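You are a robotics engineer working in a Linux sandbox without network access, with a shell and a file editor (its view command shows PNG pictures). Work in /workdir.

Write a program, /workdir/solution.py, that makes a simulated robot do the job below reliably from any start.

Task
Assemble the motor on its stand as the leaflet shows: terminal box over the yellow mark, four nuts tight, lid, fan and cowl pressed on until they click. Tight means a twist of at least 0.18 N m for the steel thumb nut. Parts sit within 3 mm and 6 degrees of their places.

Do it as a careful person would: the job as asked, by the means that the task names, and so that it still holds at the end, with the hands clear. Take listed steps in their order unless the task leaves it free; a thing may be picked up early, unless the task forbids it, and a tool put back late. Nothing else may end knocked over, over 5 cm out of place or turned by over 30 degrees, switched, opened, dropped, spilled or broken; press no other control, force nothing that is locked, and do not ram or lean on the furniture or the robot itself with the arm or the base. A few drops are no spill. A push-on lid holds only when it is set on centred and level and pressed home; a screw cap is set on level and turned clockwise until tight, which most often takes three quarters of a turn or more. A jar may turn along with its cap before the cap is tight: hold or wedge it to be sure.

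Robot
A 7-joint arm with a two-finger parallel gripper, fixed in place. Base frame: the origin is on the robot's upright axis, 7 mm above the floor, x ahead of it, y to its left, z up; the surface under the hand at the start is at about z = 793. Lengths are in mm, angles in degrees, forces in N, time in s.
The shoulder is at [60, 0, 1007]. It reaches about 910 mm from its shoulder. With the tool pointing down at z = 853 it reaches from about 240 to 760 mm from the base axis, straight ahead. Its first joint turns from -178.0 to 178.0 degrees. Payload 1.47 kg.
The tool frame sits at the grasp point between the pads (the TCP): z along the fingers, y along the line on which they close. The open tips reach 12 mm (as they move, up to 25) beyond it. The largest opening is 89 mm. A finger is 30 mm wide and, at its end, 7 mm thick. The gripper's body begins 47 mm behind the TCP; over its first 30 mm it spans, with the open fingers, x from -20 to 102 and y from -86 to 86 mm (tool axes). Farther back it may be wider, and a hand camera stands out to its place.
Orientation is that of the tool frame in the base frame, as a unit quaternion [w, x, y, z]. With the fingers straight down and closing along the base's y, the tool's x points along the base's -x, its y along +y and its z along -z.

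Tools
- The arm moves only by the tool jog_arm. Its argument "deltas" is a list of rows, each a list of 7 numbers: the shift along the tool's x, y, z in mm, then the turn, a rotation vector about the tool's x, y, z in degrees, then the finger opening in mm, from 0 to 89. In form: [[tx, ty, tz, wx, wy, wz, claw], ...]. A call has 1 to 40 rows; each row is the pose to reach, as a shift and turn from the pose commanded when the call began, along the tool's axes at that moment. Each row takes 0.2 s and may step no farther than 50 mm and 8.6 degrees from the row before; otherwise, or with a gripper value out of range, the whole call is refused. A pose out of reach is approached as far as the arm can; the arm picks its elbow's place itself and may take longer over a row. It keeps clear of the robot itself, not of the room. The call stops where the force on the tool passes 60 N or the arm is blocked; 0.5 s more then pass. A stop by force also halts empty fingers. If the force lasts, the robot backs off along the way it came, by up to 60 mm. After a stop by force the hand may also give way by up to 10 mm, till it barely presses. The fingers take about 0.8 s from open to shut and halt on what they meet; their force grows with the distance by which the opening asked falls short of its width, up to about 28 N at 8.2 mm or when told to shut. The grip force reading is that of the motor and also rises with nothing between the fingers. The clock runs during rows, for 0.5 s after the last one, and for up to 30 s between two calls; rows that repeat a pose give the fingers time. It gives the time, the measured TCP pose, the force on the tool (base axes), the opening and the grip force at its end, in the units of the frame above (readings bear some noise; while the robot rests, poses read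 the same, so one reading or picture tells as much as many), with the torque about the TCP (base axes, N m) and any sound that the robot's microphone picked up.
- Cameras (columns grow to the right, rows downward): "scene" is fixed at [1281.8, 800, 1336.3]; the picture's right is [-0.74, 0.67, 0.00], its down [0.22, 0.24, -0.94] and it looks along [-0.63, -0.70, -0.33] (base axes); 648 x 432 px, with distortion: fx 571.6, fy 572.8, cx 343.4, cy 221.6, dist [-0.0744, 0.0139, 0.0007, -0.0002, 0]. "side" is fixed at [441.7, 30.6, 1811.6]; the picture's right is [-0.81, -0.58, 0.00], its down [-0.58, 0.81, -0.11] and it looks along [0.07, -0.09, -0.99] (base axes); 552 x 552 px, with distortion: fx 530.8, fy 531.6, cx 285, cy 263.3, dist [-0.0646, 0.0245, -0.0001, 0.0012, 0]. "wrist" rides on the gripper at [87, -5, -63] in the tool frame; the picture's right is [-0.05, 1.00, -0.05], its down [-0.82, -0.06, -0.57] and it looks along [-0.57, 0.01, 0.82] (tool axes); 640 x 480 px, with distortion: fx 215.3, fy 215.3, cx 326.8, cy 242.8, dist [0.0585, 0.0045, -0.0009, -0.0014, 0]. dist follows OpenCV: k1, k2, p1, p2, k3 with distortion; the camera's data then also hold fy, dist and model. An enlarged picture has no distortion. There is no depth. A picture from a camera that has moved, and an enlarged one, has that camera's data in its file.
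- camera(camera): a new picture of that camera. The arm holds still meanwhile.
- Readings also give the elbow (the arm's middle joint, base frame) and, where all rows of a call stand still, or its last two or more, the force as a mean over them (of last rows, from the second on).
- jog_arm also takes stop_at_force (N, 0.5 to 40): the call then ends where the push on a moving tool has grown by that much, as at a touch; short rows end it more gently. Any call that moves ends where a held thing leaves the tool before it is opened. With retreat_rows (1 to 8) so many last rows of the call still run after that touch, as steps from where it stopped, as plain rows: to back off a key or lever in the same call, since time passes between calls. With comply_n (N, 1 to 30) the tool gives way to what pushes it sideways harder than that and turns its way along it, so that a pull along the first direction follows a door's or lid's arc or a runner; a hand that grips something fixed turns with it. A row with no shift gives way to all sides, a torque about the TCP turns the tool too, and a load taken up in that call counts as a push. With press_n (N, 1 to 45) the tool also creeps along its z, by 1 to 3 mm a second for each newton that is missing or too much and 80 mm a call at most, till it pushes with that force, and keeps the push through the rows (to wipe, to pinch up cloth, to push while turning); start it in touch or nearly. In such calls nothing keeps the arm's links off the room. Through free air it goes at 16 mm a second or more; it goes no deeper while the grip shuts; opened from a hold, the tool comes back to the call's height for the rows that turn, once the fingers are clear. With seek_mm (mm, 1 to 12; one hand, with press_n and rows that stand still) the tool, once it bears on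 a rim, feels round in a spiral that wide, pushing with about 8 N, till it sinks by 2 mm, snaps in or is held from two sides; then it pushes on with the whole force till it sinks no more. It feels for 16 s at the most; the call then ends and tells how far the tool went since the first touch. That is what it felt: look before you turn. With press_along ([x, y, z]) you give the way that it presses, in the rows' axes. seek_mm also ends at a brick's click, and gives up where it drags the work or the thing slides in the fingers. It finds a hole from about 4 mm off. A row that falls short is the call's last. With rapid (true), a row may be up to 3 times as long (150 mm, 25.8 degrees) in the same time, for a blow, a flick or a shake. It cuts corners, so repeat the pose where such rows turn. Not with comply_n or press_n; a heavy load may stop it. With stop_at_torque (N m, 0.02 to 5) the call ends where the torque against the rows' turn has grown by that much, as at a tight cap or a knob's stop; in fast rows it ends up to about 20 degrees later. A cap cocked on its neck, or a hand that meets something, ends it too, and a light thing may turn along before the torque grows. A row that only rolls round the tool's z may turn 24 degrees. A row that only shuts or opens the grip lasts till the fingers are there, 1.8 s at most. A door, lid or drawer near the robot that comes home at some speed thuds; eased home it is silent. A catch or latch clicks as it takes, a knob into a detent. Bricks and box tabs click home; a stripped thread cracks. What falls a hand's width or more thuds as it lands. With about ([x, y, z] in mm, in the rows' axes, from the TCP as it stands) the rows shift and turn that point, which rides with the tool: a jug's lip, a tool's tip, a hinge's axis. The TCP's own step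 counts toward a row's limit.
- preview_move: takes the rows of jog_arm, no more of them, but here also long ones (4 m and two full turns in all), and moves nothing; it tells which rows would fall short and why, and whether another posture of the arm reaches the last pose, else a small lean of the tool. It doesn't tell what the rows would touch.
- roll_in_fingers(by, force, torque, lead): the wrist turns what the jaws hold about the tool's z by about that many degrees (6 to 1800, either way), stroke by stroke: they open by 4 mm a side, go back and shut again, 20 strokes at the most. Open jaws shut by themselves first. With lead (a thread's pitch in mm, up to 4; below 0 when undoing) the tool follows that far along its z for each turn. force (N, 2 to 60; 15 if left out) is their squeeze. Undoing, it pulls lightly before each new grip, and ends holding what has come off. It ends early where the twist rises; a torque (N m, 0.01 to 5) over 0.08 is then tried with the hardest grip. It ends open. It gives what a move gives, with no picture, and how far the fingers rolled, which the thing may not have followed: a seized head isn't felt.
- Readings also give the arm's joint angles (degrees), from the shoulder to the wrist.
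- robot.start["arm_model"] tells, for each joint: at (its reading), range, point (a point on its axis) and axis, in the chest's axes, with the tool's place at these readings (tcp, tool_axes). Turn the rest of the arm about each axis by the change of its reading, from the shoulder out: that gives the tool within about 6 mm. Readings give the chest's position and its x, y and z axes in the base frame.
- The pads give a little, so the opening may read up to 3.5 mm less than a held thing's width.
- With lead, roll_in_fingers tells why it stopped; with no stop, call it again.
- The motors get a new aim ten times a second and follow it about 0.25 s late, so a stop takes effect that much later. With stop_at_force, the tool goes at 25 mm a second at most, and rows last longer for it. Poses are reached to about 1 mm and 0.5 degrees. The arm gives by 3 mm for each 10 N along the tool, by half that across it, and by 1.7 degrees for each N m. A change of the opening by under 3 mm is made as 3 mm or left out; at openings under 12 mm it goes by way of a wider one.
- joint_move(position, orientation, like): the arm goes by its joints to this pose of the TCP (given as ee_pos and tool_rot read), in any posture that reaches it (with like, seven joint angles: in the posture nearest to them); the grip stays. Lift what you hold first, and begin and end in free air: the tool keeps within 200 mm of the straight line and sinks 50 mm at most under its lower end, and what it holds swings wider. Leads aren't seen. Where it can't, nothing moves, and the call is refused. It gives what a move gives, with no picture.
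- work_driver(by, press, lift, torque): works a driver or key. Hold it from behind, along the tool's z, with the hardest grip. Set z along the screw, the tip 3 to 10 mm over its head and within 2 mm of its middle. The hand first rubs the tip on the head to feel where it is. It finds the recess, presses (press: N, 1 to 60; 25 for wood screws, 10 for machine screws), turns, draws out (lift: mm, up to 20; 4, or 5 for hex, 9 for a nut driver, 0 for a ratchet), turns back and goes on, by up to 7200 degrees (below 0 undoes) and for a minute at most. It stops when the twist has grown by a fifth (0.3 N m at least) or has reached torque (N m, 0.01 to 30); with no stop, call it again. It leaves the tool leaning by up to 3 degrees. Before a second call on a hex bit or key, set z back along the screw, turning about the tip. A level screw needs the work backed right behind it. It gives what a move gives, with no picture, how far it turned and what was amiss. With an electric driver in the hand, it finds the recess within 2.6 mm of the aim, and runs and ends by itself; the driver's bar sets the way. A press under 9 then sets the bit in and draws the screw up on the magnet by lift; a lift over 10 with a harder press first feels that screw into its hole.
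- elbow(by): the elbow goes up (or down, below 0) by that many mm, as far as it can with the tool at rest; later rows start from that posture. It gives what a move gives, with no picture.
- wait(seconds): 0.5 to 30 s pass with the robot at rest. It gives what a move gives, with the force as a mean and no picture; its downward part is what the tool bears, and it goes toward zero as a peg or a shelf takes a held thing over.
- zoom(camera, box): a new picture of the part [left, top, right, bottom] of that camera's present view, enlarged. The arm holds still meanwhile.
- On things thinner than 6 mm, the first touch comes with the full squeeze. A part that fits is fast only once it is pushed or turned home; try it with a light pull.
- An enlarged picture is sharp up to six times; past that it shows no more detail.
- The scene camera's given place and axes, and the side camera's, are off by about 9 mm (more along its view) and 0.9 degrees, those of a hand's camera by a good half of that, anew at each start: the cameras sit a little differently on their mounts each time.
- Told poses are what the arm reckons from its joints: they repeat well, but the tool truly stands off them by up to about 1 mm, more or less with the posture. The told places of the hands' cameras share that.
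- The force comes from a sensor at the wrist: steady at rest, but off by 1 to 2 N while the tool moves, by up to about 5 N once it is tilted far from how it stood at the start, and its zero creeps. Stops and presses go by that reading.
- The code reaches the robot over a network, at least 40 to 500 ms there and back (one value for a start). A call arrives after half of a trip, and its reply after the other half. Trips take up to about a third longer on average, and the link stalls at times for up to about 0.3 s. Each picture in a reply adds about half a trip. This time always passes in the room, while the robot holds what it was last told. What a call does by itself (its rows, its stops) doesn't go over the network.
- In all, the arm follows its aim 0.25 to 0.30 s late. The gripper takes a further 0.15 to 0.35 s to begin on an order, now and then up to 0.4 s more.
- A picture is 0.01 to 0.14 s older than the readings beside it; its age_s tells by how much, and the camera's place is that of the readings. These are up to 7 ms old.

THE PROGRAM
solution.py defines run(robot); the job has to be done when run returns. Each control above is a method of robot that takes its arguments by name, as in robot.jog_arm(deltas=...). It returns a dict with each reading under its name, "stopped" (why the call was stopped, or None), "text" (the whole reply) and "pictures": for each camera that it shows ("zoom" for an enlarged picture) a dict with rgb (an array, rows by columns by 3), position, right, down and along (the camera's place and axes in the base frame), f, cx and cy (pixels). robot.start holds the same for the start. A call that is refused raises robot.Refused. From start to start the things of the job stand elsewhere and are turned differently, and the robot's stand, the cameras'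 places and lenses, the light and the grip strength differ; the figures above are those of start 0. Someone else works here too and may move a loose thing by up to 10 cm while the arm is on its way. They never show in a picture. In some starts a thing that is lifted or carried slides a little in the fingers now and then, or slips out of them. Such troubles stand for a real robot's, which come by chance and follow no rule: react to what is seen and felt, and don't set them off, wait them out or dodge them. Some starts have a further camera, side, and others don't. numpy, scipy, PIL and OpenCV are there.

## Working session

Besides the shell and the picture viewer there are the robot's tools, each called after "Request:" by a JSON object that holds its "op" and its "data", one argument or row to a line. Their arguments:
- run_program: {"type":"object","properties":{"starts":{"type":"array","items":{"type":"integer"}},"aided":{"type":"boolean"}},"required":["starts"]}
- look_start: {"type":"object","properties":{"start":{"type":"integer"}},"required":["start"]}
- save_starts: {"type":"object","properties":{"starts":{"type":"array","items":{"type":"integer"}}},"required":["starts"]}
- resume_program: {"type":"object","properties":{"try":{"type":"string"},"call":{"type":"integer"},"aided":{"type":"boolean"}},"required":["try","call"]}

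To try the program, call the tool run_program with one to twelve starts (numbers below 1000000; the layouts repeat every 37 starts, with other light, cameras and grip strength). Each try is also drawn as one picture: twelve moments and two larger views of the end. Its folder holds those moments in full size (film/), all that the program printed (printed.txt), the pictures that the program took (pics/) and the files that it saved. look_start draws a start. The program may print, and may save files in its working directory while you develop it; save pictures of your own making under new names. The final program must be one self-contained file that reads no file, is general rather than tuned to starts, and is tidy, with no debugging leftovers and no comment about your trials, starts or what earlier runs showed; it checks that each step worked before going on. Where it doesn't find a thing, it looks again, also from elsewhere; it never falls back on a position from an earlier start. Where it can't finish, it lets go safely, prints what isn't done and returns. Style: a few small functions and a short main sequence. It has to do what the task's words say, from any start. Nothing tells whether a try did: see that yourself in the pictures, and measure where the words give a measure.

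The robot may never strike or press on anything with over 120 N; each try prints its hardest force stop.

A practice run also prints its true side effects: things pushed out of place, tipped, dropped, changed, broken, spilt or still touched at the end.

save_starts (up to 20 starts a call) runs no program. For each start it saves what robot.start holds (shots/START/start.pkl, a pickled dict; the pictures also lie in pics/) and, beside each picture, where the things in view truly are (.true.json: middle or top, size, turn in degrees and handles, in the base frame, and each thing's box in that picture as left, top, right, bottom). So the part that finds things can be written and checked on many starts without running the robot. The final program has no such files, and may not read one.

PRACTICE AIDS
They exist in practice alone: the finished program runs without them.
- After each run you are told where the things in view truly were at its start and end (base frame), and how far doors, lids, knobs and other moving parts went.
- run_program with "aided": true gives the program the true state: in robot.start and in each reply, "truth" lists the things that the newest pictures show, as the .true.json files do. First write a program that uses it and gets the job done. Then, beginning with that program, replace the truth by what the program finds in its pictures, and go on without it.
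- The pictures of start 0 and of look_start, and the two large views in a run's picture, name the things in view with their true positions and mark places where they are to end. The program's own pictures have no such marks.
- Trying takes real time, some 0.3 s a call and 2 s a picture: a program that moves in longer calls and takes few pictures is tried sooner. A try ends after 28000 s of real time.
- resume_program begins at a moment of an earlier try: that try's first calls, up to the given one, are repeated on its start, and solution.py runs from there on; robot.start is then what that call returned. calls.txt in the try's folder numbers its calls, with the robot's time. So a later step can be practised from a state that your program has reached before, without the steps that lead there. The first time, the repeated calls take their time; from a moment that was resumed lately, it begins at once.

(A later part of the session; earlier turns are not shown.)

```bash
cd /workdir && cat src/60_handler.py
```

```text
# ---------------------------------------------------------------- looking round

TABLE = 797.0  # roughly; the stand tells the true level
SIDES = ((-21, -7), (0, 25), (21, -7))  # leans of the hand, aside and outward, for a look from three sides
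ALL_ROUND = (((0, -30, 0), (-10, 0, -260)), ((0, 0, 0), (-60, 110, -200)), ((0, 0, 90), (0, 0, -195)),
             ((0, 0, 0), (-60, -110, -200)), ((0, 0, -90), (0, 0, -195)))  # attitudes and offsets over the stand
LEDGES = (7, 14, 47, 140)  # heights on and against the motor where a dropped part may come to rest


class Scout:
    """Gets the hand about without touching anything, and keeps the knowledge of the bench up to date."""

    def __init__(self, robot):
        self.robot, self.arm = robot, Arm(robot)
        self.eye = Eye(robot, self.arm)
        self.bench, self.load, self.surveys, self.plain_enough = None, None, 0, SEEN
        self.home, self.mishaps = self.arm.pose, (Trouble, robot.Refused)

    def carried(self, tool):
        """The load, which is kept in the tool's frame, for that pose of the tool."""
        return [replace(self.load, pose=tool @ self.load.pose)] if self.load else []

    def is_clear(self, tool, points):
        change = 0 if self.load else self.arm.claw - self.arm.opening
        openings = self.arm.opening + np.linspace(change, 0, round(abs(change) / 25) + 1)
        gaps = [other.distance_to(load.skin[::3]).min() for load in self.carried(tool) for other in self.bench.others()
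                if norm(other.middle - load.middle) < other.shape.radius + load.shape.radius + 15]
        gaps += [load.skin[:, 2].min() - self.bench.level for load in self.carried(tool)]
        return min(gaps, default=99) > 14 and all(clearance(tool, opening, points, self.bench.level + 15) > 10
                                                  for opening in openings)

    def lift_to_clear(self, tool, points):
        lifts = np.arange(0, 400, 15.0)
        return next((lift for lift in lifts if self.is_clear(within_reach(shift(z=lift) @ tool), points)), 400)

    def unwind(self):
        """Sets the shoulder straight, high over the bench: it winds up where the upper arm stands upright."""
        self.arm.rise(max(1, self.bench.level + 300 + 40 * bool(self.load) - self.arm.aim[2, 3]), 26)
        with suppress(self.robot.Refused):
            self.arm.settle(self.arm.aim)

    def go(self, goal):
        """Goes to a pose, no higher than it takes to pass over everything."""
        if abs(self.arm.joints[2]) > (70 if self.load else 45):
            self.unwind()
        points, route = self.bench.skin()[::2], self.arm.route(goal)
        heights = [self.lift_to_clear(tool, points) for tool in route]
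        heights = np.max([heights[:1] + heights[:-1], heights, heights[1:] + heights[-1:]], axis=0)
        heights[0] = max(heights[0], self.arm.aim[2, 3] - route[0][2, 3])
        heights[-1] = max(heights[-1], goal[2, 3] - route[-1][2, 3])
        heights = np.minimum(np.maximum.accumulate(heights), np.maximum.accumulate(heights[::-1])[::-1])
        corners = [self.arm.aim, *(shift(z=height) @ tool for height, tool in zip(heights, route)), goal]
        self.arm.follow([within_reach(pose) for leg in zip(corners, corners[1:])
                         for pose in steps_between(*leg, 26 if self.load else 42, 7)])

    def see(self, thing, *left_out, centre=None, radius=None):
        """The thing as a close picture from here shows it."""
        view = self.eye.view(thing.middle if centre is None else centre, radius or thing.shape.radius + 10)
        return fit(thing, [view], self.bench.others(*left_out) + self.carried(self.arm.pose))

    def look(self, point, height, radius, aside=0, outward=0):
        """Goes to where the camera has a free sight of a point, and takes a picture."""
        self.arm.claw, points = WIDE_OPEN, self.bench.skin()
        screens = [thing for thing in self.bench.others() if thing.distance_to(point) > 2]
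        usual = np.clip((norm((point - SHOULDER)[:2]) - 440) / 6, -20, 15) + outward
        posts = [self.eye.post(point, height + more, usual + lean, aside + side)
                 for more, side, lean in product((0, 70), (0, -20, 20), (0, 15, -15))]
        posts.sort(key=lambda post: hidden_from(carry(post, self.eye.mount[:3, 3]), grid(point, 11, 11), screens).sum())
        posts += [self.eye.post(nearer, height + 150, usual)
                  for nearer in np.linspace(point, self.bench.motor[0].middle, 6)]
        self.go(next((post for post in posts if strain(post) < np.inf and self.is_clear(post, points)), self.home))
        return self.eye.view(point, radius)

    def spot_stand(self):
        """Looks for the stand from high up, first where the scene camera is aimed."""
        scene = self.robot.start["pictures"]["scene"]
        gaze = scene["position"] + np.array(scene["along"]) * (900 - scene["position"][2]) / scene["along"][2]
        self.arm.claw = WIDE_OPEN
        self.arm.rise(max(1, TABLE + 375 - self.arm.pose[2, 3]))
        for aside in (0, 25, -25, 50, -50, 80, -80):
            centre = SHOULDER * [1, 1, 0] + carry(turn(z=bearing_of(gaze) + aside), [550, 0, TABLE])
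            self.home = self.eye.post(centre, 470, 20)
            self.arm.settle(self.home)
            view = self.eye.view(centre, 260)
            for hunch in candidates(STAND, np.eye(4), view, TABLE, 1):
                stand = fit(replace(hunch, play=(5, 5, 12, 0, 0, 4)), [view])
                if stand.score > SURE:
                    return stand, view
        raise Trouble("the stand is not to be seen")

    def get_bearings(self):
        """Finds the stand, sets the camera right by looking at it from all sides, and surveys the bench."""
        stand, view = self.spot_stand()
        self.bench, views = Bench(stand), [view]
        for attitude, offset in ALL_ROUND:
            self.go(within_reach(tool_at(stand.pose[:3, 3], attitude) @ shift(*offset)))
            views.append(self.eye.view(stand.middle + 8 * UP, 85))
        stand, correction = calibrate(stand, views)
        if stand.score < SURE * self.plain_enough / SEEN:
            raise Trouble("the stand could not be measured")
        self.bench, self.eye.correction = Bench(stand), correction
        self.survey(KIT, views[:1])

    def survey(self, wanted, views=()):
        """Looks over all of the bench, each time from other places."""
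        stand = self.bench.motor[0].pose[:3, 3]
        frame = shift(*stand) @ turn(z=bearing_of(stand) + (0, 20, -20)[self.surveys % 3])
        aside, spread = (0, 18, -18)[self.surveys % 3], 1 + 0.2 * (self.surveys % 2)
        self.surveys += 1
        self.arm.rise(max(1, self.bench.level + 300 - self.arm.aim[2, 3]))
        spots = ((0, 0), (-220, 0), (-220, -250), (0, -250), (200, -250), (200, 0), (200, 250), (0, 250), (-220, 250))
        views = [*views] + [self.look(carry(frame, [x, y * spread, 0]), 420, 160, aside) for x, y in spots]
        self.bench.update(views, wanted)

    def search(self, shape, seats):
        """Seeks a missing thing on its seats, on the bench and on the motor, pausing after each attempt."""
        yield from map(self.inspect, self.bench.likeliest_suspects(shape)[:2])
        yield from (self.inspect(Thing(shape, seat, ANYHOW)) for seat in seats)
        yield self.survey([shape])
        yield from map(self.inspect, self.bench.likeliest_suspects(shape))
        views = [self.look(self.bench.motor[0].middle, 280, 105, *way) for way in SIDES]
        yield self.bench.find(shape, rests_of(shape), views, LEDGES)
        yield from map(self.inspect, self.bench.likeliest_suspects(shape))

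    def locate(self, shape, *seats):
        """A loose thing of that shape, freshly seen: one that was handled before, or else the one with most room."""
        def merit(thing):
            room = min(other.distance_to(thing.middle) for other in self.bench.others(thing))
            return min(room, 40) + 60 * thing.score + 200 * (thing.play != ON_TABLE or thing.score < SURE)

        search = self.search(shape, seats)
        for attempt in range(24):
            known = [thing for thing in self.bench.loose if thing.shape is shape]
            if self.bench.missing(shape) and (not known or attempt < 3):
                next(search, None)
            elif found := self.revisit(max(known, key=merit)):
                return found
        raise Trouble(f"no {shape.name} is to be seen")

    def revisit(self, thing):
        """Looks at a thing and what is round it. Gives the thing if it is still there."""
        if thing.play == ON_TABLE:
            self.bench.update([self.look(thing.middle, 300, 140)], [thing.shape])
            if thing not in self.bench.loose:
                return None
        return self.inspect(thing)

    def inspect(self, thing):
        """Makes out from three sides how a thing lies or sits. Gives it, or forgets it if it is not there."""
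        try:
            views = [self.look(thing.middle, 240, thing.shape.radius + 34, *way) for way in SIDES]
        finally:
            self.bench.loose = [other for other in self.bench.loose if other is not thing]
        DBG.keep(thing, views, self.bench)  #DBG
        found = self.bench.make_out(thing, views)
        DBG.fit(found, views, self.bench.others())  #DBG
        if found.score > SURE:
            self.bench.loose.append(found)
            return found
        return None


# ---------------------------------------------------------------- handling parts

def held(shape, pose, tool):
    """A part as it looks between the fingers, where it may slide along the pads."""
    if shape is ROTOR and pose[:3, 2] @ tool[:3, 0] > 0.6:
        shape = ROTOR_END_ON
    return Thing(NUT_IN_SHADE if shape is NUT else shape, pose, (3, 0.3, 3, 0.3, 4, 0.3))


class Handler(Scout):
    """Picks parts up and puts them down."""

    width, as_gripped = 0.0, None

    def reach_for(self, part, grasp):
        """Brings the open fingers over a part, with a last look at it. Gives the tool's pose for the grasp."""
        self.arm.claw, back = grasp.opening, shift(z=-48)
        self.go(within_reach(part.pose @ grasp.pose @ back))
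        seen = self.see(replace(part, play=ON_TABLE), part)
        if seen.score < self.plain_enough or norm(seen.middle - part.middle) > 6:
            raise Trouble(f"the {part.shape.name} has been moved")
        part.pose = seen.pose
        self.arm.move(within_reach(part.pose @ grasp.pose @ back))
        return part.pose @ grasp.pose

    def take(self, part, grasp):
        part.score = 0.0
        if self.arm.feel(self.reach_for(part, grasp), 7):
            raise Trouble(f"something is in the way of the {part.shape.name}")
        self.arm.grip(0)
        if not grasp.width - 3.5 < self.arm.opening < grasp.opening - 4.5:
            raise Trouble(f"the fingers missed the {part.shape.name}")
        view, screens = self.eye.view(part.middle, part.shape.radius + 6), self.bench.others(part)
        gripped = fit(replace(part, play=(1.5, 1.5, 0, 0, 0, 3)), [view], screens)
        gripped, to_tool = gripped if gripped.score > SEEN else part, inverse(self.arm.pose)
        seen = fit(held(part.shape, gripped.pose, self.arm.pose), [view], screens, self.arm.pose[:3, :3])
        agrees = seen.score > SEEN and angle_between(seen.pose[:3, 2], gripped.pose[:3, 2]) < 3
        self.as_gripped = to_tool @ (seen if agrees else gripped).pose
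        self.load, self.width = replace(gripped, pose=to_tool @ gripped.pose), self.arm.opening
        DBG.log('took', part.shape.name, 'opening', self.width, 'off', six_of(self.load.pose @ grasp.pose))  #DBG
        self.bench.loose.remove(part)

    def pick_up(self, part, grasp):
        self.take(part, grasp)
        if self.arm.feel(within_reach(shift(z=22) @ self.arm.aim), 16):
            raise Trouble(f"the {part.shape.name} is stuck")

    def holds(self):
        return self.load is not None and self.arm.opening > self.width - 5

    def check_load(self):
        """Looks whether the load has slid in the fingers, and takes account of that."""
        name, tool = self.load.shape.name, self.arm.pose
        expected = held(self.load.shape, tool @ self.as_gripped, tool)
        view = self.eye.view(expected.middle, expected.shape.radius + 6)
        seen = fit(expected, [view], self.bench.others(), tool[:3, :3])
        before, after = (view.project(carry(thing.pose, thing.edges[:, :3])) for thing in (expected, seen))
        slide = np.abs(after - before).mean() / view.scale_at(expected.middle)
        DBG.log('slid %.2f' % slide, six_of(inverse(expected.pose) @ seen.pose), 'opening', self.arm.opening)  #DBG
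        swing = angle_between(seen.pose[:3, 2], expected.pose[:3, 2])
        plain = seen.score > (self.plain_enough if slide < 2 else SURE)
        if not self.holds() or not plain or slide > seen.shape.radius / 4 or swing > 6:
            raise Trouble(f"the {name} has slipped")
        if slide > 0.6:
            self.load.pose = inverse(tool) @ seen.pose @ inverse(self.as_gripped) @ self.load.pose
            self.as_gripped = inverse(tool) @ seen.pose

    def tool_for(self, place, height=0.0):
        return shift(z=height) @ place @ inverse(self.load.pose)

    def release(self, place, play):
        """Lets the load go, expecting it to end in that place, and draws the fingers back."""
        part, self.load = Thing(self.load.shape, place, play), None
        self.bench.loose.append(part)
        self.draw_back()
        return part

    def draw_back(self):
        if self.arm.claw < self.arm.opening - 2:
            self.arm.grip(self.arm.opening + 2 * GAP)
        self.arm.move(within_reach(self.arm.aim @ shift(z=-55)), 15)

    def set_down(self, place):
        self.go(within_reach(self.tool_for(place, 35)))
        self.arm.feel(self.tool_for(place, -3), 2.5 + abs(self.arm.force[2]))
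        self.release(place, ANYHOW)

    def plan_aside(self, thing, suits):
        """A grasp and a free place for a thing, upright or nearer to that, and if possible one that suits."""
        tipped = thing.shape in BELTS and thing.pose[2, 2] < 0.97
        choices = GRASPS[thing.shape] + (grasps_all_round(thing.shape) if tipped else [])
        places, passed = self.bench.free_places(thing), []
        while len(passed) < 16 and (choice := plan(self.bench, thing, choices, places, tipped=tipped)):
            if tipped or not suits or suits(choice[1]):
                return choice
            passed.append(choice)
            axes = slice(2 * (thing.shape.period == 0), 4)
            places = [place for place in places if not np.allclose(place[:, axes], choice[1][:, axes], atol=0.01)]
        DBG.log('no place suits', len(passed))  #DBG
        return max(passed, key=lambda other: norm((other[1] - thing.pose)[:3, 3]), default=None)

    def move_aside(self, part, suits=None):
        """Sets a part where it can be gripped better, or else moves what hems it in."""
        gaps = {thing: thing.distance_to(part.skin).min() - 99 * (thing is part) for thing in self.bench.loose}
        for thing in sorted(gaps, key=gaps.get):
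            if thing.shape in GRASPS and gaps[thing] < 70:
                choice = self.plan_aside(thing, suits if thing is part else None)
                DBG.plan('aside', thing, choice)  #DBG
                if choice:
                    self.pick_up(thing, choice[0])
                    return self.set_down(choice[1])
        raise Trouble(f"the {part.shape.name} cannot be gripped")

    def put_load_away(self):
        if not self.holds():
            return
        points, places = self.bench.skin(), self.bench.free_places(self.carried(self.arm.pose)[0])
        tools = [self.tool_for(place) for place in places]
        choices = cheapest((strain(tool) + crowding(tool, self.width + 2 * GAP, points, self.bench.level - 2), place)
                           for tool, place in zip(tools, places))
        if choices and not self.arm.feel(within_reach(shift(z=30) @ self.arm.aim), 14):
            self.set_down(choices[0][1])
        else:
            self.arm.feel(shift(z=self.bench.level - self.carried(self.arm.aim)[0].skin[:, 2].min()) @ self.arm.aim, 3)

    def let_go(self):
        if self.load is None:
            return self.draw_back()
        part = self.carried(self.arm.pose)[0]
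        if self.holds():
            return self.release(part.pose, ANYHOW)
        return self.release(shift(*part.middle[:2], self.bench.level) @ rests_of(part.shape)[0], ON_TABLE)

    def recover(self):
        """After a mishap: puts down what is still in the fingers, and gets clear."""
        for action in (self.put_load_away, self.put_load_away, self.let_go):
            jammed = "out of reach" in self.arm.text
            with suppress(*self.mishaps):
                action()
            if jammed and "out of reach" in self.arm.text:
                with suppress(*self.mishaps):
                    self.arm.settle(self.home)
```

```bash
cd /workdir && cat src/70_job.py src/45_eye.py src/55_seats.py
```

```text
SNUG, TIGHT, WELL_TIGHT = 0.11, 0.18, 0.26  # N m
PITCH, TRIES = 1.0, 10
SEATED, STROKES = (1.5, 1.5, 1.5, 2, 2, 2), (turn(z=60), turn(z=-60))
POKES = [shift(*carry(turn(z=angle), [radius, 0, 0])) for radius, count in ((0, 2), (1.2, 5), (2.4, 9))
         for angle in np.arange(count) * 720 / count]
THUMBS = {LID: grasps(0, 28, 28, (90, 270), STEEP, (1, -1)), FAN: grasps(0, 26, 26, ROUND, STEEP),
          COWL: grasps(0, 42, 42, ROUND, STEEP), BEARING: grasps(4.5, 11, 11, ROUND, STEEP)}


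class Fitter(Handler):
    """Builds the motor."""

    idle_twist = 0.0

    def pose_of(self, seat):
        base = self.bench.all_of(seat.base)[0].pose
        return shift(*carry(base, seat.at)) @ turn(z=heading(base[:3, 0]))

    def sits(self, part, seat, proud=0.0):
        """Whether a part is on its seat, or no more than that height proud of it."""
        miss = inverse(self.pose_of(seat)) @ part.pose
        miss[2, 3] -= np.clip(miss[2, 3], 0, proud)
        yaw = wrap(heading(miss[:3, 0]), part.shape.period) if part.shape.period > 45 else 0
        DBG.log('sits?', part.shape.name, miss[:3, 3], 'tilt %.1f yaw %.1f score %.2f' % (angle_between(miss[:3, 2], UP), yaw, part.score))  #DBG
        return part.score > SEEN and norm(miss[:3, 3]) < 3.2 and angle_between(miss[:3, 2], UP) < 4.5 and abs(yaw) < 3

    def find(self, seat):
        """The part for a seat."""
        seats = [IN_HOLDER] if seat.shape is ROTOR and not self.bench.missing(HOLDER) else []
        seats += [] if seat is IN_HOLDER else [seat]
        return self.locate(seat.shape, *map(self.pose_of, seats))

    def plan_for(self, part, seat):
        choices = [grasp for grasp in GRASPS[part.shape] if grasp.seats or seat is IN_HOLDER]
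        ways = [shift(z=seat.hover), *STROKES * (part.shape is NUT)]
        choice = plan(self.bench, part, choices, turns_of(part.shape, self.pose_of(seat)), ways)
        DBG.plan('seat on ' + seat.base.name, part, choice)  #DBG
        return choice

    def would_do(self, part, seat, pose):
        """Whether the part could be taken to its seat from that pose."""
        now, part.pose = part.pose, pose
        choice, part.pose = self.plan_for(part, seat), now
        return choice is not None

    def fetch(self, part, seat):
        """Picks a part up so that it can go on its seat, by way of another place if need be. Gives its pose there."""
        for _ in range(5):
            choice = self.plan_for(part, seat)
            if choice:
                self.pick_up(part, choice[0])
                return choice[1]
            if part.shape is ROTOR and seat is not IN_HOLDER:
                self.stand_rotor_up(part)
            else:
                self.move_aside(part, partial(self.would_do, part, seat))
            part = self.find(seat)
        raise Trouble(f"the {part.shape.name} cannot be gripped as it has to be")

    def line_up(self, seat, place):
        """Brings the load over its seat, going by pictures of both. Gives the pose it is to end in."""
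        base, spin = self.bench.all_of(seat.base)[0], inverse(self.pose_of(seat)) @ place
        self.go(within_reach(self.tool_for(place, seat.hover)))
        self.check_load()
        seen = self.see(replace(base, play=FIRM if base.shape is not STATOR else (1, 1, 0, 0, 0, 3)), base)
        DBG.log('base moved', six_of(inverse(base.pose) @ seen.pose))  #DBG
        if seen.score > SURE:
            base.pose = seen.pose
        place = self.pose_of(seat) @ spin
        self.arm.move(within_reach(self.tool_for(place, seat.hover)))
        return place

    def insert(self, seat, place):
        """Lowers the load onto its seat. Where it stops short, tries round about, allowing more and more leeway."""
        def gap():
            return (self.arm.pose @ self.load.pose)[2, 3] - place[2, 3] - leeway

        for offset, leeway in zip(2 * POKES, np.linspace(0, 1.2, 2 * len(POKES))):
            if offset is POKES[0]:
                place = self.line_up(seat, place)
            else:
                self.arm.follow([shift(z=2.5) @ self.arm.aim, self.tool_for(offset @ place, gap() + 2.5)])
            self.arm.feel(self.tool_for(offset @ place, -2.5), seat.force)
            DBG.log('gap %.1f' % (gap() + leeway), self.arm.force, (self.arm.pose @ self.load.pose - place)[:2, 3])  #DBG
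            if not self.holds():
                break
            if seat.slack < gap() < seat.mouth:
                self.arm.press(-UP, 14, lambda: gap() < seat.mouth - 10)
            if gap() < max(seat.slack, seat.mouth):
                return shift(z=gap() * (gap() > seat.slack)) @ place
        raise Trouble(f"the {seat.shape.name} does not go onto its seat")

    def put_on(self, part, seat):
        """Puts a loose part on its seat unless it is there already."""
        if self.sits(part, seat, seat.mouth):
            return part
        return self.confirm(self.release(self.insert(seat, self.fetch(part, seat)), SEATED), seat, seat.mouth)

    def confirm(self, part, seat, proud=0.0):
        """Makes sure by sight that a part is on its seat."""
        seen = self.see(replace(part, play=SEATED), part)
        if self.sits(seen, seat, proud) and seen.score > SURE and part.shape is not STATOR:
            return part
        part = self.inspect(part)
        if not part or not self.sits(part, seat, proud):
            raise Trouble(f"the {seat.shape.name} is not on its seat")
        return part

    def stand_rotor_up(self, rotor):
        if self.bench.missing(HOLDER):
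            self.move_aside(rotor)
            self.survey([])
            raise Trouble("the rotor holder was not to be seen")
        self.put_on(rotor, IN_HOLDER)

    def clear_stand(self):
        """A rotor that leans on something might topple or be in the way, so it goes into its holder early."""
        if any(abs(rotor.pose[2, 2]) > 0.15 for rotor in self.bench.all_of(ROTOR)):
            self.stand_rotor_up(self.find(IN_HOLDER))

    def install(self, seat):
        part = self.put_on(self.find(seat), seat)
        if seat.clicks or seat.mouth:
            self.press_home(part, seat)
            part = self.confirm(part, seat)
        self.bench.loose.remove(part)
        self.bench.motor.append(part)
        self.arm.clicked = False

    def press_home(self, part, seat):
        """Presses on a part with the finger tips, slanting inward so that the motor does not tip."""
        def is_home():
            return self.arm.clicked if seat.clicks else self.arm.pose[2, 3] < (home @ choice[0].pose)[2, 3] - 1.5

        home = shift(z=self.pose_of(seat)[2, 3] - part.pose[2, 3]) @ part.pose
        choice = plan(self.bench, part, THUMBS[part.shape], [home])
        if not choice:
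            raise Trouble(f"the {part.shape.name} is out of reach")
        self.arm.feel(shift(z=home[2, 3] - part.pose[2, 3] - 8) @ self.reach_for(part, choice[0]), 4)
        overhang = (self.bench.motor[0].middle - part.middle) * [1, 1, 0]
        self.arm.press(overhang / 230 - UP, 52, is_home)
        self.arm.grip(1.6 * choice[0].opening)
        self.draw_back()
        part.pose = home
        if seat.clicks and not self.arm.clicked:
            raise Trouble(f"the {part.shape.name} does not click")

    def room_to_turn(self, tool, stud, way):
        """How far the tool can turn about a stud: anticlockwise for way 1, clockwise for -1."""
        points = self.bench.skin(*self.bench.motor)
        for angle in range(8, 329, 8):
            turned = about(stud, turn(z=way * angle)) @ tool
            if strain(turned) + crowding(turned, 32, points, self.bench.level) == np.inf:
                break
        return angle - 8

    def grasp_to_turn(self, nut):
        choice = plan(self.bench, nut, [grasp for grasp in GRASPS[NUT] if grasp.seats], [nut.pose], STROKES)
        if not choice:
            raise Trouble("a nut is out of reach")
        return choice[0]

    def take_hold(self):
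        self.idle_twist = self.arm.torque[2]
        self.arm.grip(0)
        if abs(self.arm.opening - 23.7) > 3:
            raise Trouble("the nut is not between the fingers")

    def screw(self, stud, angle, **options):
        """Turns the gripped nut clockwise, stroke by stroke. Tells whether it went all the way."""
        arm = self.arm
        while angle > 0:
            if self.room_to_turn(arm.aim, stud, -1) < min(angle + 24, 100):
                arm.grip(arm.opening + 2 * GAP)
                arm.send(arm.helix(stud, self.room_to_turn(arm.aim, stud, 1)))
                self.take_hold()
            stroke = min(angle, max(8, self.room_to_turn(arm.aim, stud, -1) - 16))
            if not arm.send(arm.helix(stud, -stroke, PITCH), **options):
                return False
            angle -= stroke
        return True

    def run_nut_on(self, seat):
        """Starts a nut on its stud and runs it down to just above the shield."""
        stud = self.pose_of(seat)[:3, 3]
        if any(norm((nut.middle - stud)[:2]) < 9 for nut in self.bench.motor):
            return
        nut = self.find(seat)
        if self.sits(nut, seat):
            self.take(nut, self.grasp_to_turn(nut))
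            place = nut.pose
        else:
            place = self.fetch(nut, seat)
            place = self.insert(seat, place @ turn(z=self.room_to_turn(self.tool_for(place, seat.hover), stud, 1) - 8))
        stud = self.carried(self.arm.aim)[0].middle
        self.arm.move(shift(z=-3.5) @ self.arm.aim)
        self.screw(stud, min(290, self.room_to_turn(self.arm.aim, stud, -1) - 24))
        threaded = shift(z=self.arm.pose[2, 3] - self.arm.aim[2, 3]) @ self.arm.aim
        self.arm.move(threaded)
        if not self.arm.feel(shift(z=6) @ threaded, 3):
            raise Trouble("the nut did not catch the thread")
        self.arm.move(threaded)
        nut, self.load = Thing(NUT, shift(z=-5) @ place), None
        self.bench.motor.append(nut)
        self.screw(stud, 1700, stop_at_torque=0.1)
        DBG.log('run down', self.arm.pose[2, 3] - threaded[2, 3], self.arm.force, self.arm.torque)  #DBG
        self.draw_back()

    def tighten(self, nut, goal):
        """Turns a nut until it takes that twist, or the pads keep slipping over it. Gives the angle that it gave."""
        if self.arm.feel(self.reach_for(nut, self.grasp_to_turn(nut)), 7):
            raise Trouble("something is in the way of a nut")
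        self.take_hold()
        angle, slips, twists = 0, 0, [0.05]
        while twists[-1] < goal and slips < (8 if max(twists) > TIGHT + 0.03 else 30) and len(twists) < 200:
            step = 20 if max(twists[-2:]) < 0.045 and not slips else 6
            self.screw(nut.middle, step)
            twists.append(self.arm.torque[2] - self.idle_twist)
            slips += twists[-1] < max(twists[-4:]) - 0.12
            angle += step * (not slips)
        DBG.log('twists', angle, np.array(twists[1:][-12:]), self.arm.force, slips, len(twists))  #DBG
        self.draw_back()
        if max(twists) < min(goal, TIGHT):
            raise Trouble("a nut does not get tight")
        return angle - 18 * bool(slips)

    def tighten_nuts(self):
        """Goes round the nuts crosswise, first to snug them, then until none of them gives any more."""
        nuts = self.bench.all_of(NUT)
        for nut, goal in zip(2 * nuts, 4 * [SNUG] + 4 * [WELL_TIGHT]):
            self.tighten(nut, goal)
        for _ in range(3):
            if max(self.tighten(nut, WELL_TIGHT) for nut in nuts) <= 30:
                break

    def persist(self, step, *arguments):
        """Tries a step until it works, asking less of the pictures each time in case the light is poor."""
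        for attempt in range(TRIES):
            self.plain_enough = SEEN * max(0.8 ** attempt, 0.4)
            try:
                DBG.step(step.__name__, arguments)  #DBG
                return step(*arguments)
            except self.mishaps as trouble:
                DBG.trouble(sys.exc_info()[1], self)  #DBG
                print(f"Setback: {trouble}.")
                self.recover()
                if attempt == TRIES - 1:
                    raise


def run(robot):
    robot = Spy(robot)  #DBG
    fitter = Fitter(robot)
    steps = [("finding the parts", fitter.get_bearings), ("clearing the stand", fitter.clear_stand)]
    steps += [(seat.shape.name, fitter.install, seat) for seat in BODY]
    steps += [(seat.shape.name, fitter.run_nut_on, seat) for seat in NUT_SEATS]
    steps += [("tightening the nuts", fitter.tighten_nuts)]
    steps += [(seat.shape.name, fitter.install, seat) for seat in COVERS]
    steps = DBG.select(fitter, steps)  #DBG
    for done, (_, *step) in enumerate(steps):
        try:
            fitter.persist(*step)
            DBG.save(fitter)  #DBG
        except fitter.mishaps as trouble:
            print(f"Stopped because {trouble}. Not done:", ", ".join(name for name, *_ in steps[done:]))
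            break
    with suppress(*fitter.mishaps):
        fitter.arm.rise(80)
    DBG.end(fitter)  #DBG
class Eye:
    """The wrist camera."""

    def __init__(self, robot, arm):
        self.robot, self.arm = robot, arm
        self.lens = robot.camera(camera="wrist")["pictures"]["wrist"]
        self.mount = inverse(arm.pose) @ camera_pose(self.lens)
        self.correction = np.eye(4)

    def post(self, point, height, lean=15.0, aside=0.0):
        """A pose of the tool that has the camera about this high over a point, which the fingers leave in sight."""
        tool = tool_at(point, [aside, -lean, 0])
        sight = carry(turn(y=-17), UP) * height + self.mount[:3, 3]
        for _ in range(3):
            tool = within_reach(shift(*point - carry(tool, sight)) @ tool)
        return tool

    def view(self, point, radius):
        """An enlarged picture of what lies within the radius of a point."""
        seen = carry(inverse(self.arm.pose @ self.mount @ self.correction), point)
        depth, focal, size = max(seen[2], 30), self.lens["f"], np.array(self.lens["rgb"].shape[1::-1])
        flat = seen[:2] / depth
        half = size * min(0.5, radius * focal * norm(seen) / depth ** 2 / size[1])
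        pixel = flat * (1 + self.lens.get("dist", [0])[0] * flat @ flat) * focal + [self.lens["cx"], self.lens["cy"]]
        pixel = np.clip(pixel, half, size - half)
        reply = self.robot.zoom(camera="wrist", box=[int(value) for value in np.r_[pixel - half, pixel + half]])
        return View(reply["pictures"]["zoom"], self.correction, Thing(hand(round(self.arm.opening)), self.arm.pose))
# ---------------------------------------------------------------- the job

@dataclass
class Seat:
    """Where a part belongs on its base.

    It is lined up at the height hover and lowered until it meets that force. Below the height slack it is home or
    will drop home; below the height mouth it has entered a press fit.
    """
    shape: Shape
    base: Shape
    at: tuple
    hover: float
    force: float = 8.0
    slack: float = 2.2
    mouth: float = 0.0
    clicks: bool = False


NUT_SEATS = [Seat(NUT, STAND, (*at, 140), 22, force=4, slack=1.9) for at in STUDS]
BODY = [Seat(BEARING, STAND, (0, 0, 51), 28, slack=4.2),
        Seat(STATOR, STAND, (0, 0, 48), 28),
        Seat(BOARD, STATOR, (0, -53, 46), 40, slack=3.2),
        Seat(LID, STATOR, (0, -53, 46.5), 40, slack=2.8, clicks=True),
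        Seat(ROTOR, STAND, (0, 0, 22), 115, force=10, slack=3.5),
        Seat(BEARING, ROTOR, (0, 0, 94.5), 64, mouth=42.4),
        Seat(SHIELD, STAND, (0, 0, 121.3), 50, force=5, slack=2.5)]
COVERS = [Seat(FAN, SHIELD, (0, 0, 23.2), 50, mouth=12, clicks=True),
          Seat(COWL, SHIELD, (0, 0, 13.3), 45, force=5, clicks=True)]
IN_HOLDER = Seat(ROTOR, HOLDER, (0, 0, 5.5), 55, slack=10)
```

```bash
cd /workdir && cat src/50_plan.py src/40_arm.py
```

```text
# ---------------------------------------------------------------- planning grasps

GAP = 4.0
STEEP, SLANTED = (0, 10, -10, 20, -20), (30, -30, 38, -38, 45, -45, 52, -52, 60, -60)
ROUND, SQUARE = range(0, 360, 15), range(0, 360, 90)


@dataclass
class Grasp:
    """The tool's pose in the frame of a part, the part's width between the fingers, and whether it suits a seat."""
    pose: np.ndarray
    width: float
    tilt: float
    cost: float
    seats: bool = False
    gap: float = GAP

    @property
    def opening(self):
        return self.width and self.width + 2 * self.gap

    def tips(self, shape):
        """How the part may be tilted when it is let go on the table, each with its cost."""
        angles = {max(0, abs(self.tilt) - lean) for lean in range(17, 80, 8)}
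        return [(angle / 2, shape.resting(turn(*self.pose[:3, 1] * angle * np.sign(self.tilt)))) for angle in angles]


def grasps(width, level, floor, yaws, tilts=STEEP + SLANTED, offsets=(0,), depth=0.0, cost=0.0):
    """Grasps with the finger tips at that level of the part's axis, or depth beyond, and no corner below floor."""
    found = []
    for yaw, tilt, offset in product(yaws, tilts, offsets):
        corner = np.sign(tilt) * max(0, 15 - (level - floor) / (abs(np.sin(np.radians(tilt))) + 1e-6))
        pose = turn(z=yaw) @ shift(offset, 0, level) @ turn(y=tilt) @ DOWN @ shift(-corner, 0, depth - tip_reach(width))
        found.append(Grasp(pose, width, tilt, cost + abs(offset) / 20, tilt in STEEP and not cost))
    return found


def askew(width, length, level):
    """Grasps for a box that can't be reached squarely: the closing fingers turn it, or hold it by its corners."""
    return [replace(grasp, gap=GAP + (np.abs(grasp.pose[:2, 1]) @ (length, width) - width) / 2)
            for grasp in grasps(width, level, 2, range(0, 360, 3), (-40, -52, -60, -66), cost=25)]


@lru_cache
def grasps_all_round(shape):
    """Grasps for a part that lies on another face."""
    return [Grasp(turn(z=yaw) @ shift(z=level) @ turn(y=tilt) @ DOWN @ shift(aside, 0, 4 - tip_reach(width)),
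                  width, tilt, 1 + abs(aside) / 5)
            for width, level, yaws in BELTS.get(shape, ())
            for yaw, tilt, aside in product(yaws, range(-180, 180, 8), (-10, 0, 10))]


ACROSS = [sign * tilt for sign in (1, -1) for tilt in (30, *range(45, 140, 10))]
GRASPS = {
    BEARING: grasps(30, 3.2, 1.3, ROUND),
    # The stator swings between the finger tips unless they close in line with its terminal box.
    STATOR: grasps(70.8, 57, 56, (0, 180)) + sum((grasps(70.8, 62, 56, [yaw], cost=1 + abs(wrap(yaw, 180)) / 10)
                                                  for yaw in ROUND), []),
    BOARD: grasps(28, 8, 2, (90, 270), offsets=(0, 4, -4)) + grasps(20, 8, 2, (0, 180)) + askew(20, 28, 8),
    LID: grasps(40.3, 11, 2, (90, 270), offsets=(0, 6, -6)) + grasps(32.3, 11, 2, (0, 180)) + askew(32.3, 40.3, 11),
    ROTOR: grasps(9.6, 108, 0, ROUND, STEEP) + grasps(37, 66, 0, ROUND, ACROSS, depth=8)
    + grasps(9.6, 114, 0, ROUND, ACROSS, depth=7, cost=12),
    SHIELD: grasps(66, 8, 2, SQUARE),
    NUT: grasps(23.7, 8.5, 2, ROUND, SLANTED) + grasps(23.7, 8.5, 7.5, ROUND, STEEP),
    FAN: grasps(18, 13, 11.5, ROUND),
    COWL: grasps(70.8, 20, 3, ROUND),
}
BELTS = {  # width, level and yaws at which a tumbled part can be gripped
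    BEARING: [(30, 4.5, ROUND)], STATOR: [(70.8, 62, ROUND)], BOARD: [(28, 8.5, (90, 270)), (20, 8.5, (0, 180))],
    LID: [(40.3, 12, (90, 270)), (32.3, 12, (0, 180))], SHIELD: [(66, 5, SQUARE), (66, 9, SQUARE)],
    NUT: [(23.7, 7, ROUND), (23.7, 10, ROUND)], FAN: [(58, 2, ROUND)], COWL: [(70.8, 12, ROUND), (70.8, 22, ROUND)],
}


def strain(tool):
    """How awkward a pose of the tool is for the arm; infinite where it is out of reach."""
    if tool[2, 2] > -0.1 or not 140 < stretch_of(tool) <= FULL_STRETCH:
        return np.inf
    _, wrist, bend, roll = posture_of(tool)
    if abs(roll) > ROLL_LIMIT or not 12 < bend < 150 or bearing_of(wrist) > MAST:
        return np.inf
    lean = angle_between(tool[:3, 2], -UP)
    return (roll / 130) ** 2 + lean / 10 + (lean / 40) ** 2 + 12 * abs(tool[2, 1])


def clearance(tool, opening, points, level):
    """How far the hand and the wrist stay from the points and the table, with a margin that grows toward the wrist."""
    shape = hand(round(opening))
    local = carry(inverse(tool), points)
    local = local[np.all(np.abs(local - [30, 0, -120]) < [115, 120, 195], axis=1)]
    gaps = distance_to(shape.solids, local) + 0.05 * np.minimum(local[:, 2] + 25, 0)
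    table = carry(tool, shape.skin)[:, 2] - level + 0.05 * np.minimum(shape.skin[:, 2] + 25, 0)
    elbow, wrist, _, _ = posture_of(tool)
    joints = [norm(points[::7] - joint).min() - 70 for joint in (wrist, 0.7 * wrist + 0.3 * elbow)]
    return min(gaps.min(initial=25), 6 * (table.min() - 0.3), *joints)


def crowding(tool, opening, points, level):
    gap = clearance(tool, opening, points, level)
    return np.inf if gap < 0.4 else 0.5 * max(0, 4 - gap) ** 2 + 0.15 * max(0, 10 - gap)


def plan(bench, part, choices, places, ways=(), tipped=False):
    """The best of the grasps for taking the part to one of the places, with that place, or None.

    ways are further motions of the part about its place that the arm has to be able to make. A part that cannot
    be righted in one go may be left tipped.
    """
    around = bench.skin(part)
    best, least, tried = None, np.inf, 0
    for cost, grasp in cheapest((strain(part.pose @ grasp.pose) + grasp.cost + tipped * abs(grasp.tilt) / 3, grasp)
                                for grasp in choices):
        if cost >= least or tried > 25:
            break
        cost += crowding(part.pose @ grasp.pose, grasp.opening, around, bench.level)
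        if cost >= least or clearance(part.pose @ grasp.pose, grasp.opening, part.skin, 0) < 1:
            continue
        tried += best is not None
        tips = grasp.tips(part.shape) if tipped else [(0, np.eye(4))]
        for more, place in cheapest((extra + strain(place @ tip @ grasp.pose), place @ tip)
                                    for (extra, tip), place in product(tips, places) if cost + extra < least):
            if cost + more >= least:
                break
            more += crowding(place @ grasp.pose, grasp.opening, around, bench.level)
            if cost + more < least and all(strain(tool) + crowding(tool, grasp.width, around, bench.level) < np.inf
                                           for tool in (about(place[:3, 3], way) @ place @ grasp.pose for way in ways)):
                best, least = (grasp, place), cost + more
    DBG.cost = least  #DBG
    return best


def cheapest(pairs):
    return sorted((pair for pair in pairs if pair[0] < np.inf), key=lambda pair: pair[0])


def turns_of(shape, pose):
    """All the poses in which a shape looks the same as in this one."""
    return [pose @ turn(z=yaw) for yaw in range(0, 360, shape.period if shape.period > 45 else 15)]
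# ---------------------------------------------------------------- the arm

SHOULDER = np.array([60.0, 0.0, 1007.0])
UPPER_ARM, FOREARM, FOREARM_CRANK, WRIST_OFFSET, HAND_LENGTH = 297.7, 351.2, 0.2263, 76.0, 246.7
FULL_STRETCH, ROLL_LIMIT, WIDE_OPEN = 642.0, 165.0, 89.0
MAST = 111.0  # the bearing of the wrist beyond which the arm meets the robot's own mast
DOWN = turn(x=180)
GIVE = np.array([[0.55, 0, 0.35], [0, 1.1, 0], [0.35, 0, 1.35]]) / 1000  # mm per N and mm of reach: out, across, up


def bearing_of(point):
    return heading(point - SHOULDER)


def stretch_of(tool):
    """The distance from shoulder to wrist that a pose of the tool takes."""
    hub = carry(inverse(tool), SHOULDER) + [0, 0, HAND_LENGTH]
    return np.hypot(hub[2], norm(hub[:2]) - WRIST_OFFSET)


def posture_of(tool):
    """The elbow, the wrist and the last two joints' angles for a pose of the tool, with the elbow up."""
    axis = tool[:3, 2]
    hub = tool[:3, 3] - HAND_LENGTH * axis
    outward = hub - SHOULDER
    offset = unit(outward - (outward @ axis) * axis)
    for _ in range(4):
        wrist = hub - WRIST_OFFSET * offset
        line, span = unit(wrist - SHOULDER), min(norm(wrist - SHOULDER), UPPER_ARM + FOREARM - 1)
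        across = unit(np.cross(UP, line))
        run = (span ** 2 + UPPER_ARM ** 2 - FOREARM ** 2) / (2 * span)
        elbow = SHOULDER + run * line + np.sqrt(max(UPPER_ARM ** 2 - run ** 2, 0)) * np.cross(line, across)
        forearm = unit(wrist - elbow + FOREARM_CRANK * np.cross(across, wrist - elbow))
        bend = forearm - (forearm @ axis) * axis
        offset = unit(0.15 * offset + bend * np.sign(bend @ offset))
    return elbow, wrist, heading([forearm @ axis, forearm @ offset]), -heading(offset @ tool[:3, :3])


def attitude_of(tool, last_joint=None):
    """The tool's lean (two numbers) and roll, seen from the shoulder."""
    local = turn(z=-bearing_of(tool[:3, 3])) @ tool
    lean = unit(np.cross(-UP, local[:3, 2])) * angle_between(-UP, local[:3, 2])
    near = -(posture_of(tool)[3] if last_joint is None else last_joint)
    return np.r_[lean[:2], near + wrap(heading((turn(*-lean) @ local)[:3, 0]) - near)]


def tool_at(point, attitude):
    point = np.asarray(point, float)
    return shift(*point) @ turn(z=bearing_of(point)) @ turn(*attitude[:2]) @ turn(z=attitude[2]) @ DOWN


def within_reach(tool):
    """The pose, leaning outward as far as the arm's length calls for."""
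    axis = unit(np.cross(tool[:3, 3] - SHOULDER, UP))
    for _ in range(70):
        if stretch_of(tool) <= FULL_STRETCH:
            break
        tool = about(tool[:3, 3], turn(*axis)) @ tool
    return tool


def steps_between(start, end, step=45.0, swing=8.0):
    six = six_of(inverse(start) @ end)
    count = int(max(norm(six[:3]) / step, norm(six[3:]) / swing)) + 1
    return [start @ motion(six * (k + 1) / count) for k in range(count)]


class Arm:
    """Moves the tool to poses in the base frame, keeping track of the pose that is commanded (aim)."""

    def __init__(self, robot):
        self.robot = robot
        self.note(robot.start)
        self.aim = self.pose
        self.claw = min(self.opening, WIDE_OPEN)
        self.clicked = False

    def note(self, reply):
        w, x, y, z = reply["tool_rot"]
        self.pose = motion([*reply["ee_pos"], *Rotation.from_quat([x, y, z, w]).as_rotvec(degrees=True)])
        self.force = np.array(reply.get("mean force", reply["contact_force"]))
        self.torque = np.array(reply["ft_torque"])
        self.opening, self.joints, self.text = reply["opening"], reply["joint angles"], reply["text"]
        self.stopped, self.heard = bool(reply["stopped"]), reply.get("heard")

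    def rows_for(self, poses):
        return [[*six_of(inverse(self.aim) @ pose), self.claw] for pose in poses]

    def send(self, rows, **options):
        """One call through these rows. Tells whether it came to their end."""
        self.note(self.robot.jog_arm(deltas=np.array(rows, float).tolist(), **options))
        self.clicked |= any(sound in str(self.heard) for sound in ("snap", "click"))
        if self.stopped or "out of reach" in self.text:
            self.aim = self.pose
            if "left the tool" in self.text:
                raise Trouble("a part slipped out of the fingers")
            return False
        self.aim = self.aim @ motion(rows[-1][:6])
        return True

    def follow(self, poses, step=45.0):
        """Goes through the poses in free air."""
        path = [pose for start, end in zip([self.aim, *poses], poses) for pose in steps_between(start, end, step)]
        path += path[-1:]
        while path:
            rows = self.rows_for(path[:40])
            count = min([k for k, row in enumerate(rows) if norm(row[3:6]) > 160] + [40])
            if not self.send(rows[:count]):
                raise Trouble("the arm did not get through")
            path = path[count:]
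        if norm(six_of(inverse(self.aim) @ self.pose)) > 1.7 and norm(self.force) < 2.5: DBG.log('MISS', six_of(inverse(self.aim) @ self.pose))  #DBG
        if norm(self.force) < 2.5:
            self.aim = self.aim @ motion(0.3 * six_of(inverse(self.aim) @ self.pose))

    def move(self, pose, step=45.0):
        self.follow([pose], step)

    def rise(self, height, step=45.0):
        self.follow([within_reach(shift(z=height * share) @ self.aim) for share in (0.5, 1)], step)

    def route(self, goal):
        """Poses across to the goal at the level of the lower end, with the last joint kept inside its range."""
        level = min(self.aim[2, 3], goal[2, 3])
        first = np.r_[self.aim[:2, 3], level, attitude_of(self.aim, self.joints[6])]
        last = np.r_[goal[:2, 3], level, attitude_of(goal)]
        count = int(max(norm((last - first)[:3]) / 36, norm((last - first)[3:]) / 6.2)) + 2
        return [tool_at(step[:3], step[3:]) for step in np.linspace(first, last, count)]

    def grip(self, opening):
        self.claw = float(np.clip(opening, 0, WIDE_OPEN))
        self.send(self.rows_for([self.aim] * 3))

    def feel(self, goal, force):
        """Moves straight toward a pose until it meets that force. Tells whether it did."""
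        start, way = self.aim, six_of(inverse(self.aim) @ goal)
        if self.send(self.rows_for(steps_between(start, goal, max(2.0, norm(way[:3]) / 39))), stop_at_force=force):
            return False
        if not self.stopped:
            raise Trouble("a pose is out of reach")
        self.aim = start @ motion(way * (carry(inverse(start), self.pose[:3, 3]) @ way[:3]) / norm(way[:3]) ** 2)
        return True

    def press(self, way, limit, done):
        """Presses that way, harder and harder up to the limit, until done(). The arm gives, so it steers by feel."""
        start, zero, peaks = self.pose, self.force, 0
        frame = turn(z=bearing_of(start[:3, 3]))[:3, :3]
        give = frame @ GIVE @ frame.T * norm(start[:3, 3] - SHOULDER)
        for _ in range(22):
            force = min((self.force - zero)[2] + 8, limit)
            upright = about(self.aim[:3, 3], turn(*six_of(start @ inverse(self.pose))[3:]))
            step = give @ (force * way + self.force - zero) - (self.pose - start)[:3, 3] * [0.8, 0.8, 0]
            self.send(self.rows_for([shift(*step) @ upright @ self.aim] * 4))
            peaks += force == limit
            if done() or peaks == 3 or self.stopped:
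                break
        DBG.log('pressed', self.force - zero, (self.pose - start)[:3, 3], self.heard)  #DBG
        self.move(shift(*self.pose[:3, 3] - start[:3, 3]) @ start, 6)

    def helix(self, centre, angle, pitch=0.0):
        """Rows that turn the tool about the upright through a point, following a thread of that pitch."""
        axis, rows = self.aim[2, :3], []
        upright = axis[2] < -0.9997
        axis, pivot = (-UP, np.zeros(3)) if upright else (axis, carry(inverse(self.aim), centre))
        for part in np.linspace(0, angle, int(abs(angle) / (23 if upright else 8.4)) + 2)[1:]:
            moved = pivot - carry(turn(*axis * part), pivot) + axis * pitch * part / 360
            rows.append([*moved, *axis * part, self.claw])
        return rows

    def settle(self, tool):
        """Goes by the joints to a pose in free air, ending with the elbow up."""
        x, y, z, w = map(float, Rotation.from_matrix(tool[:3, :3]).as_quat())
        like = [float(bearing_of(tool[:3, 3])), 0, 0, 110, 0, 70, float(posture_of(tool)[3])]
        self.note(self.robot.joint_move(position=tool[:3, 3].tolist(), orientation=[w, x, y, z], like=like))
        self.aim = self.pose
```

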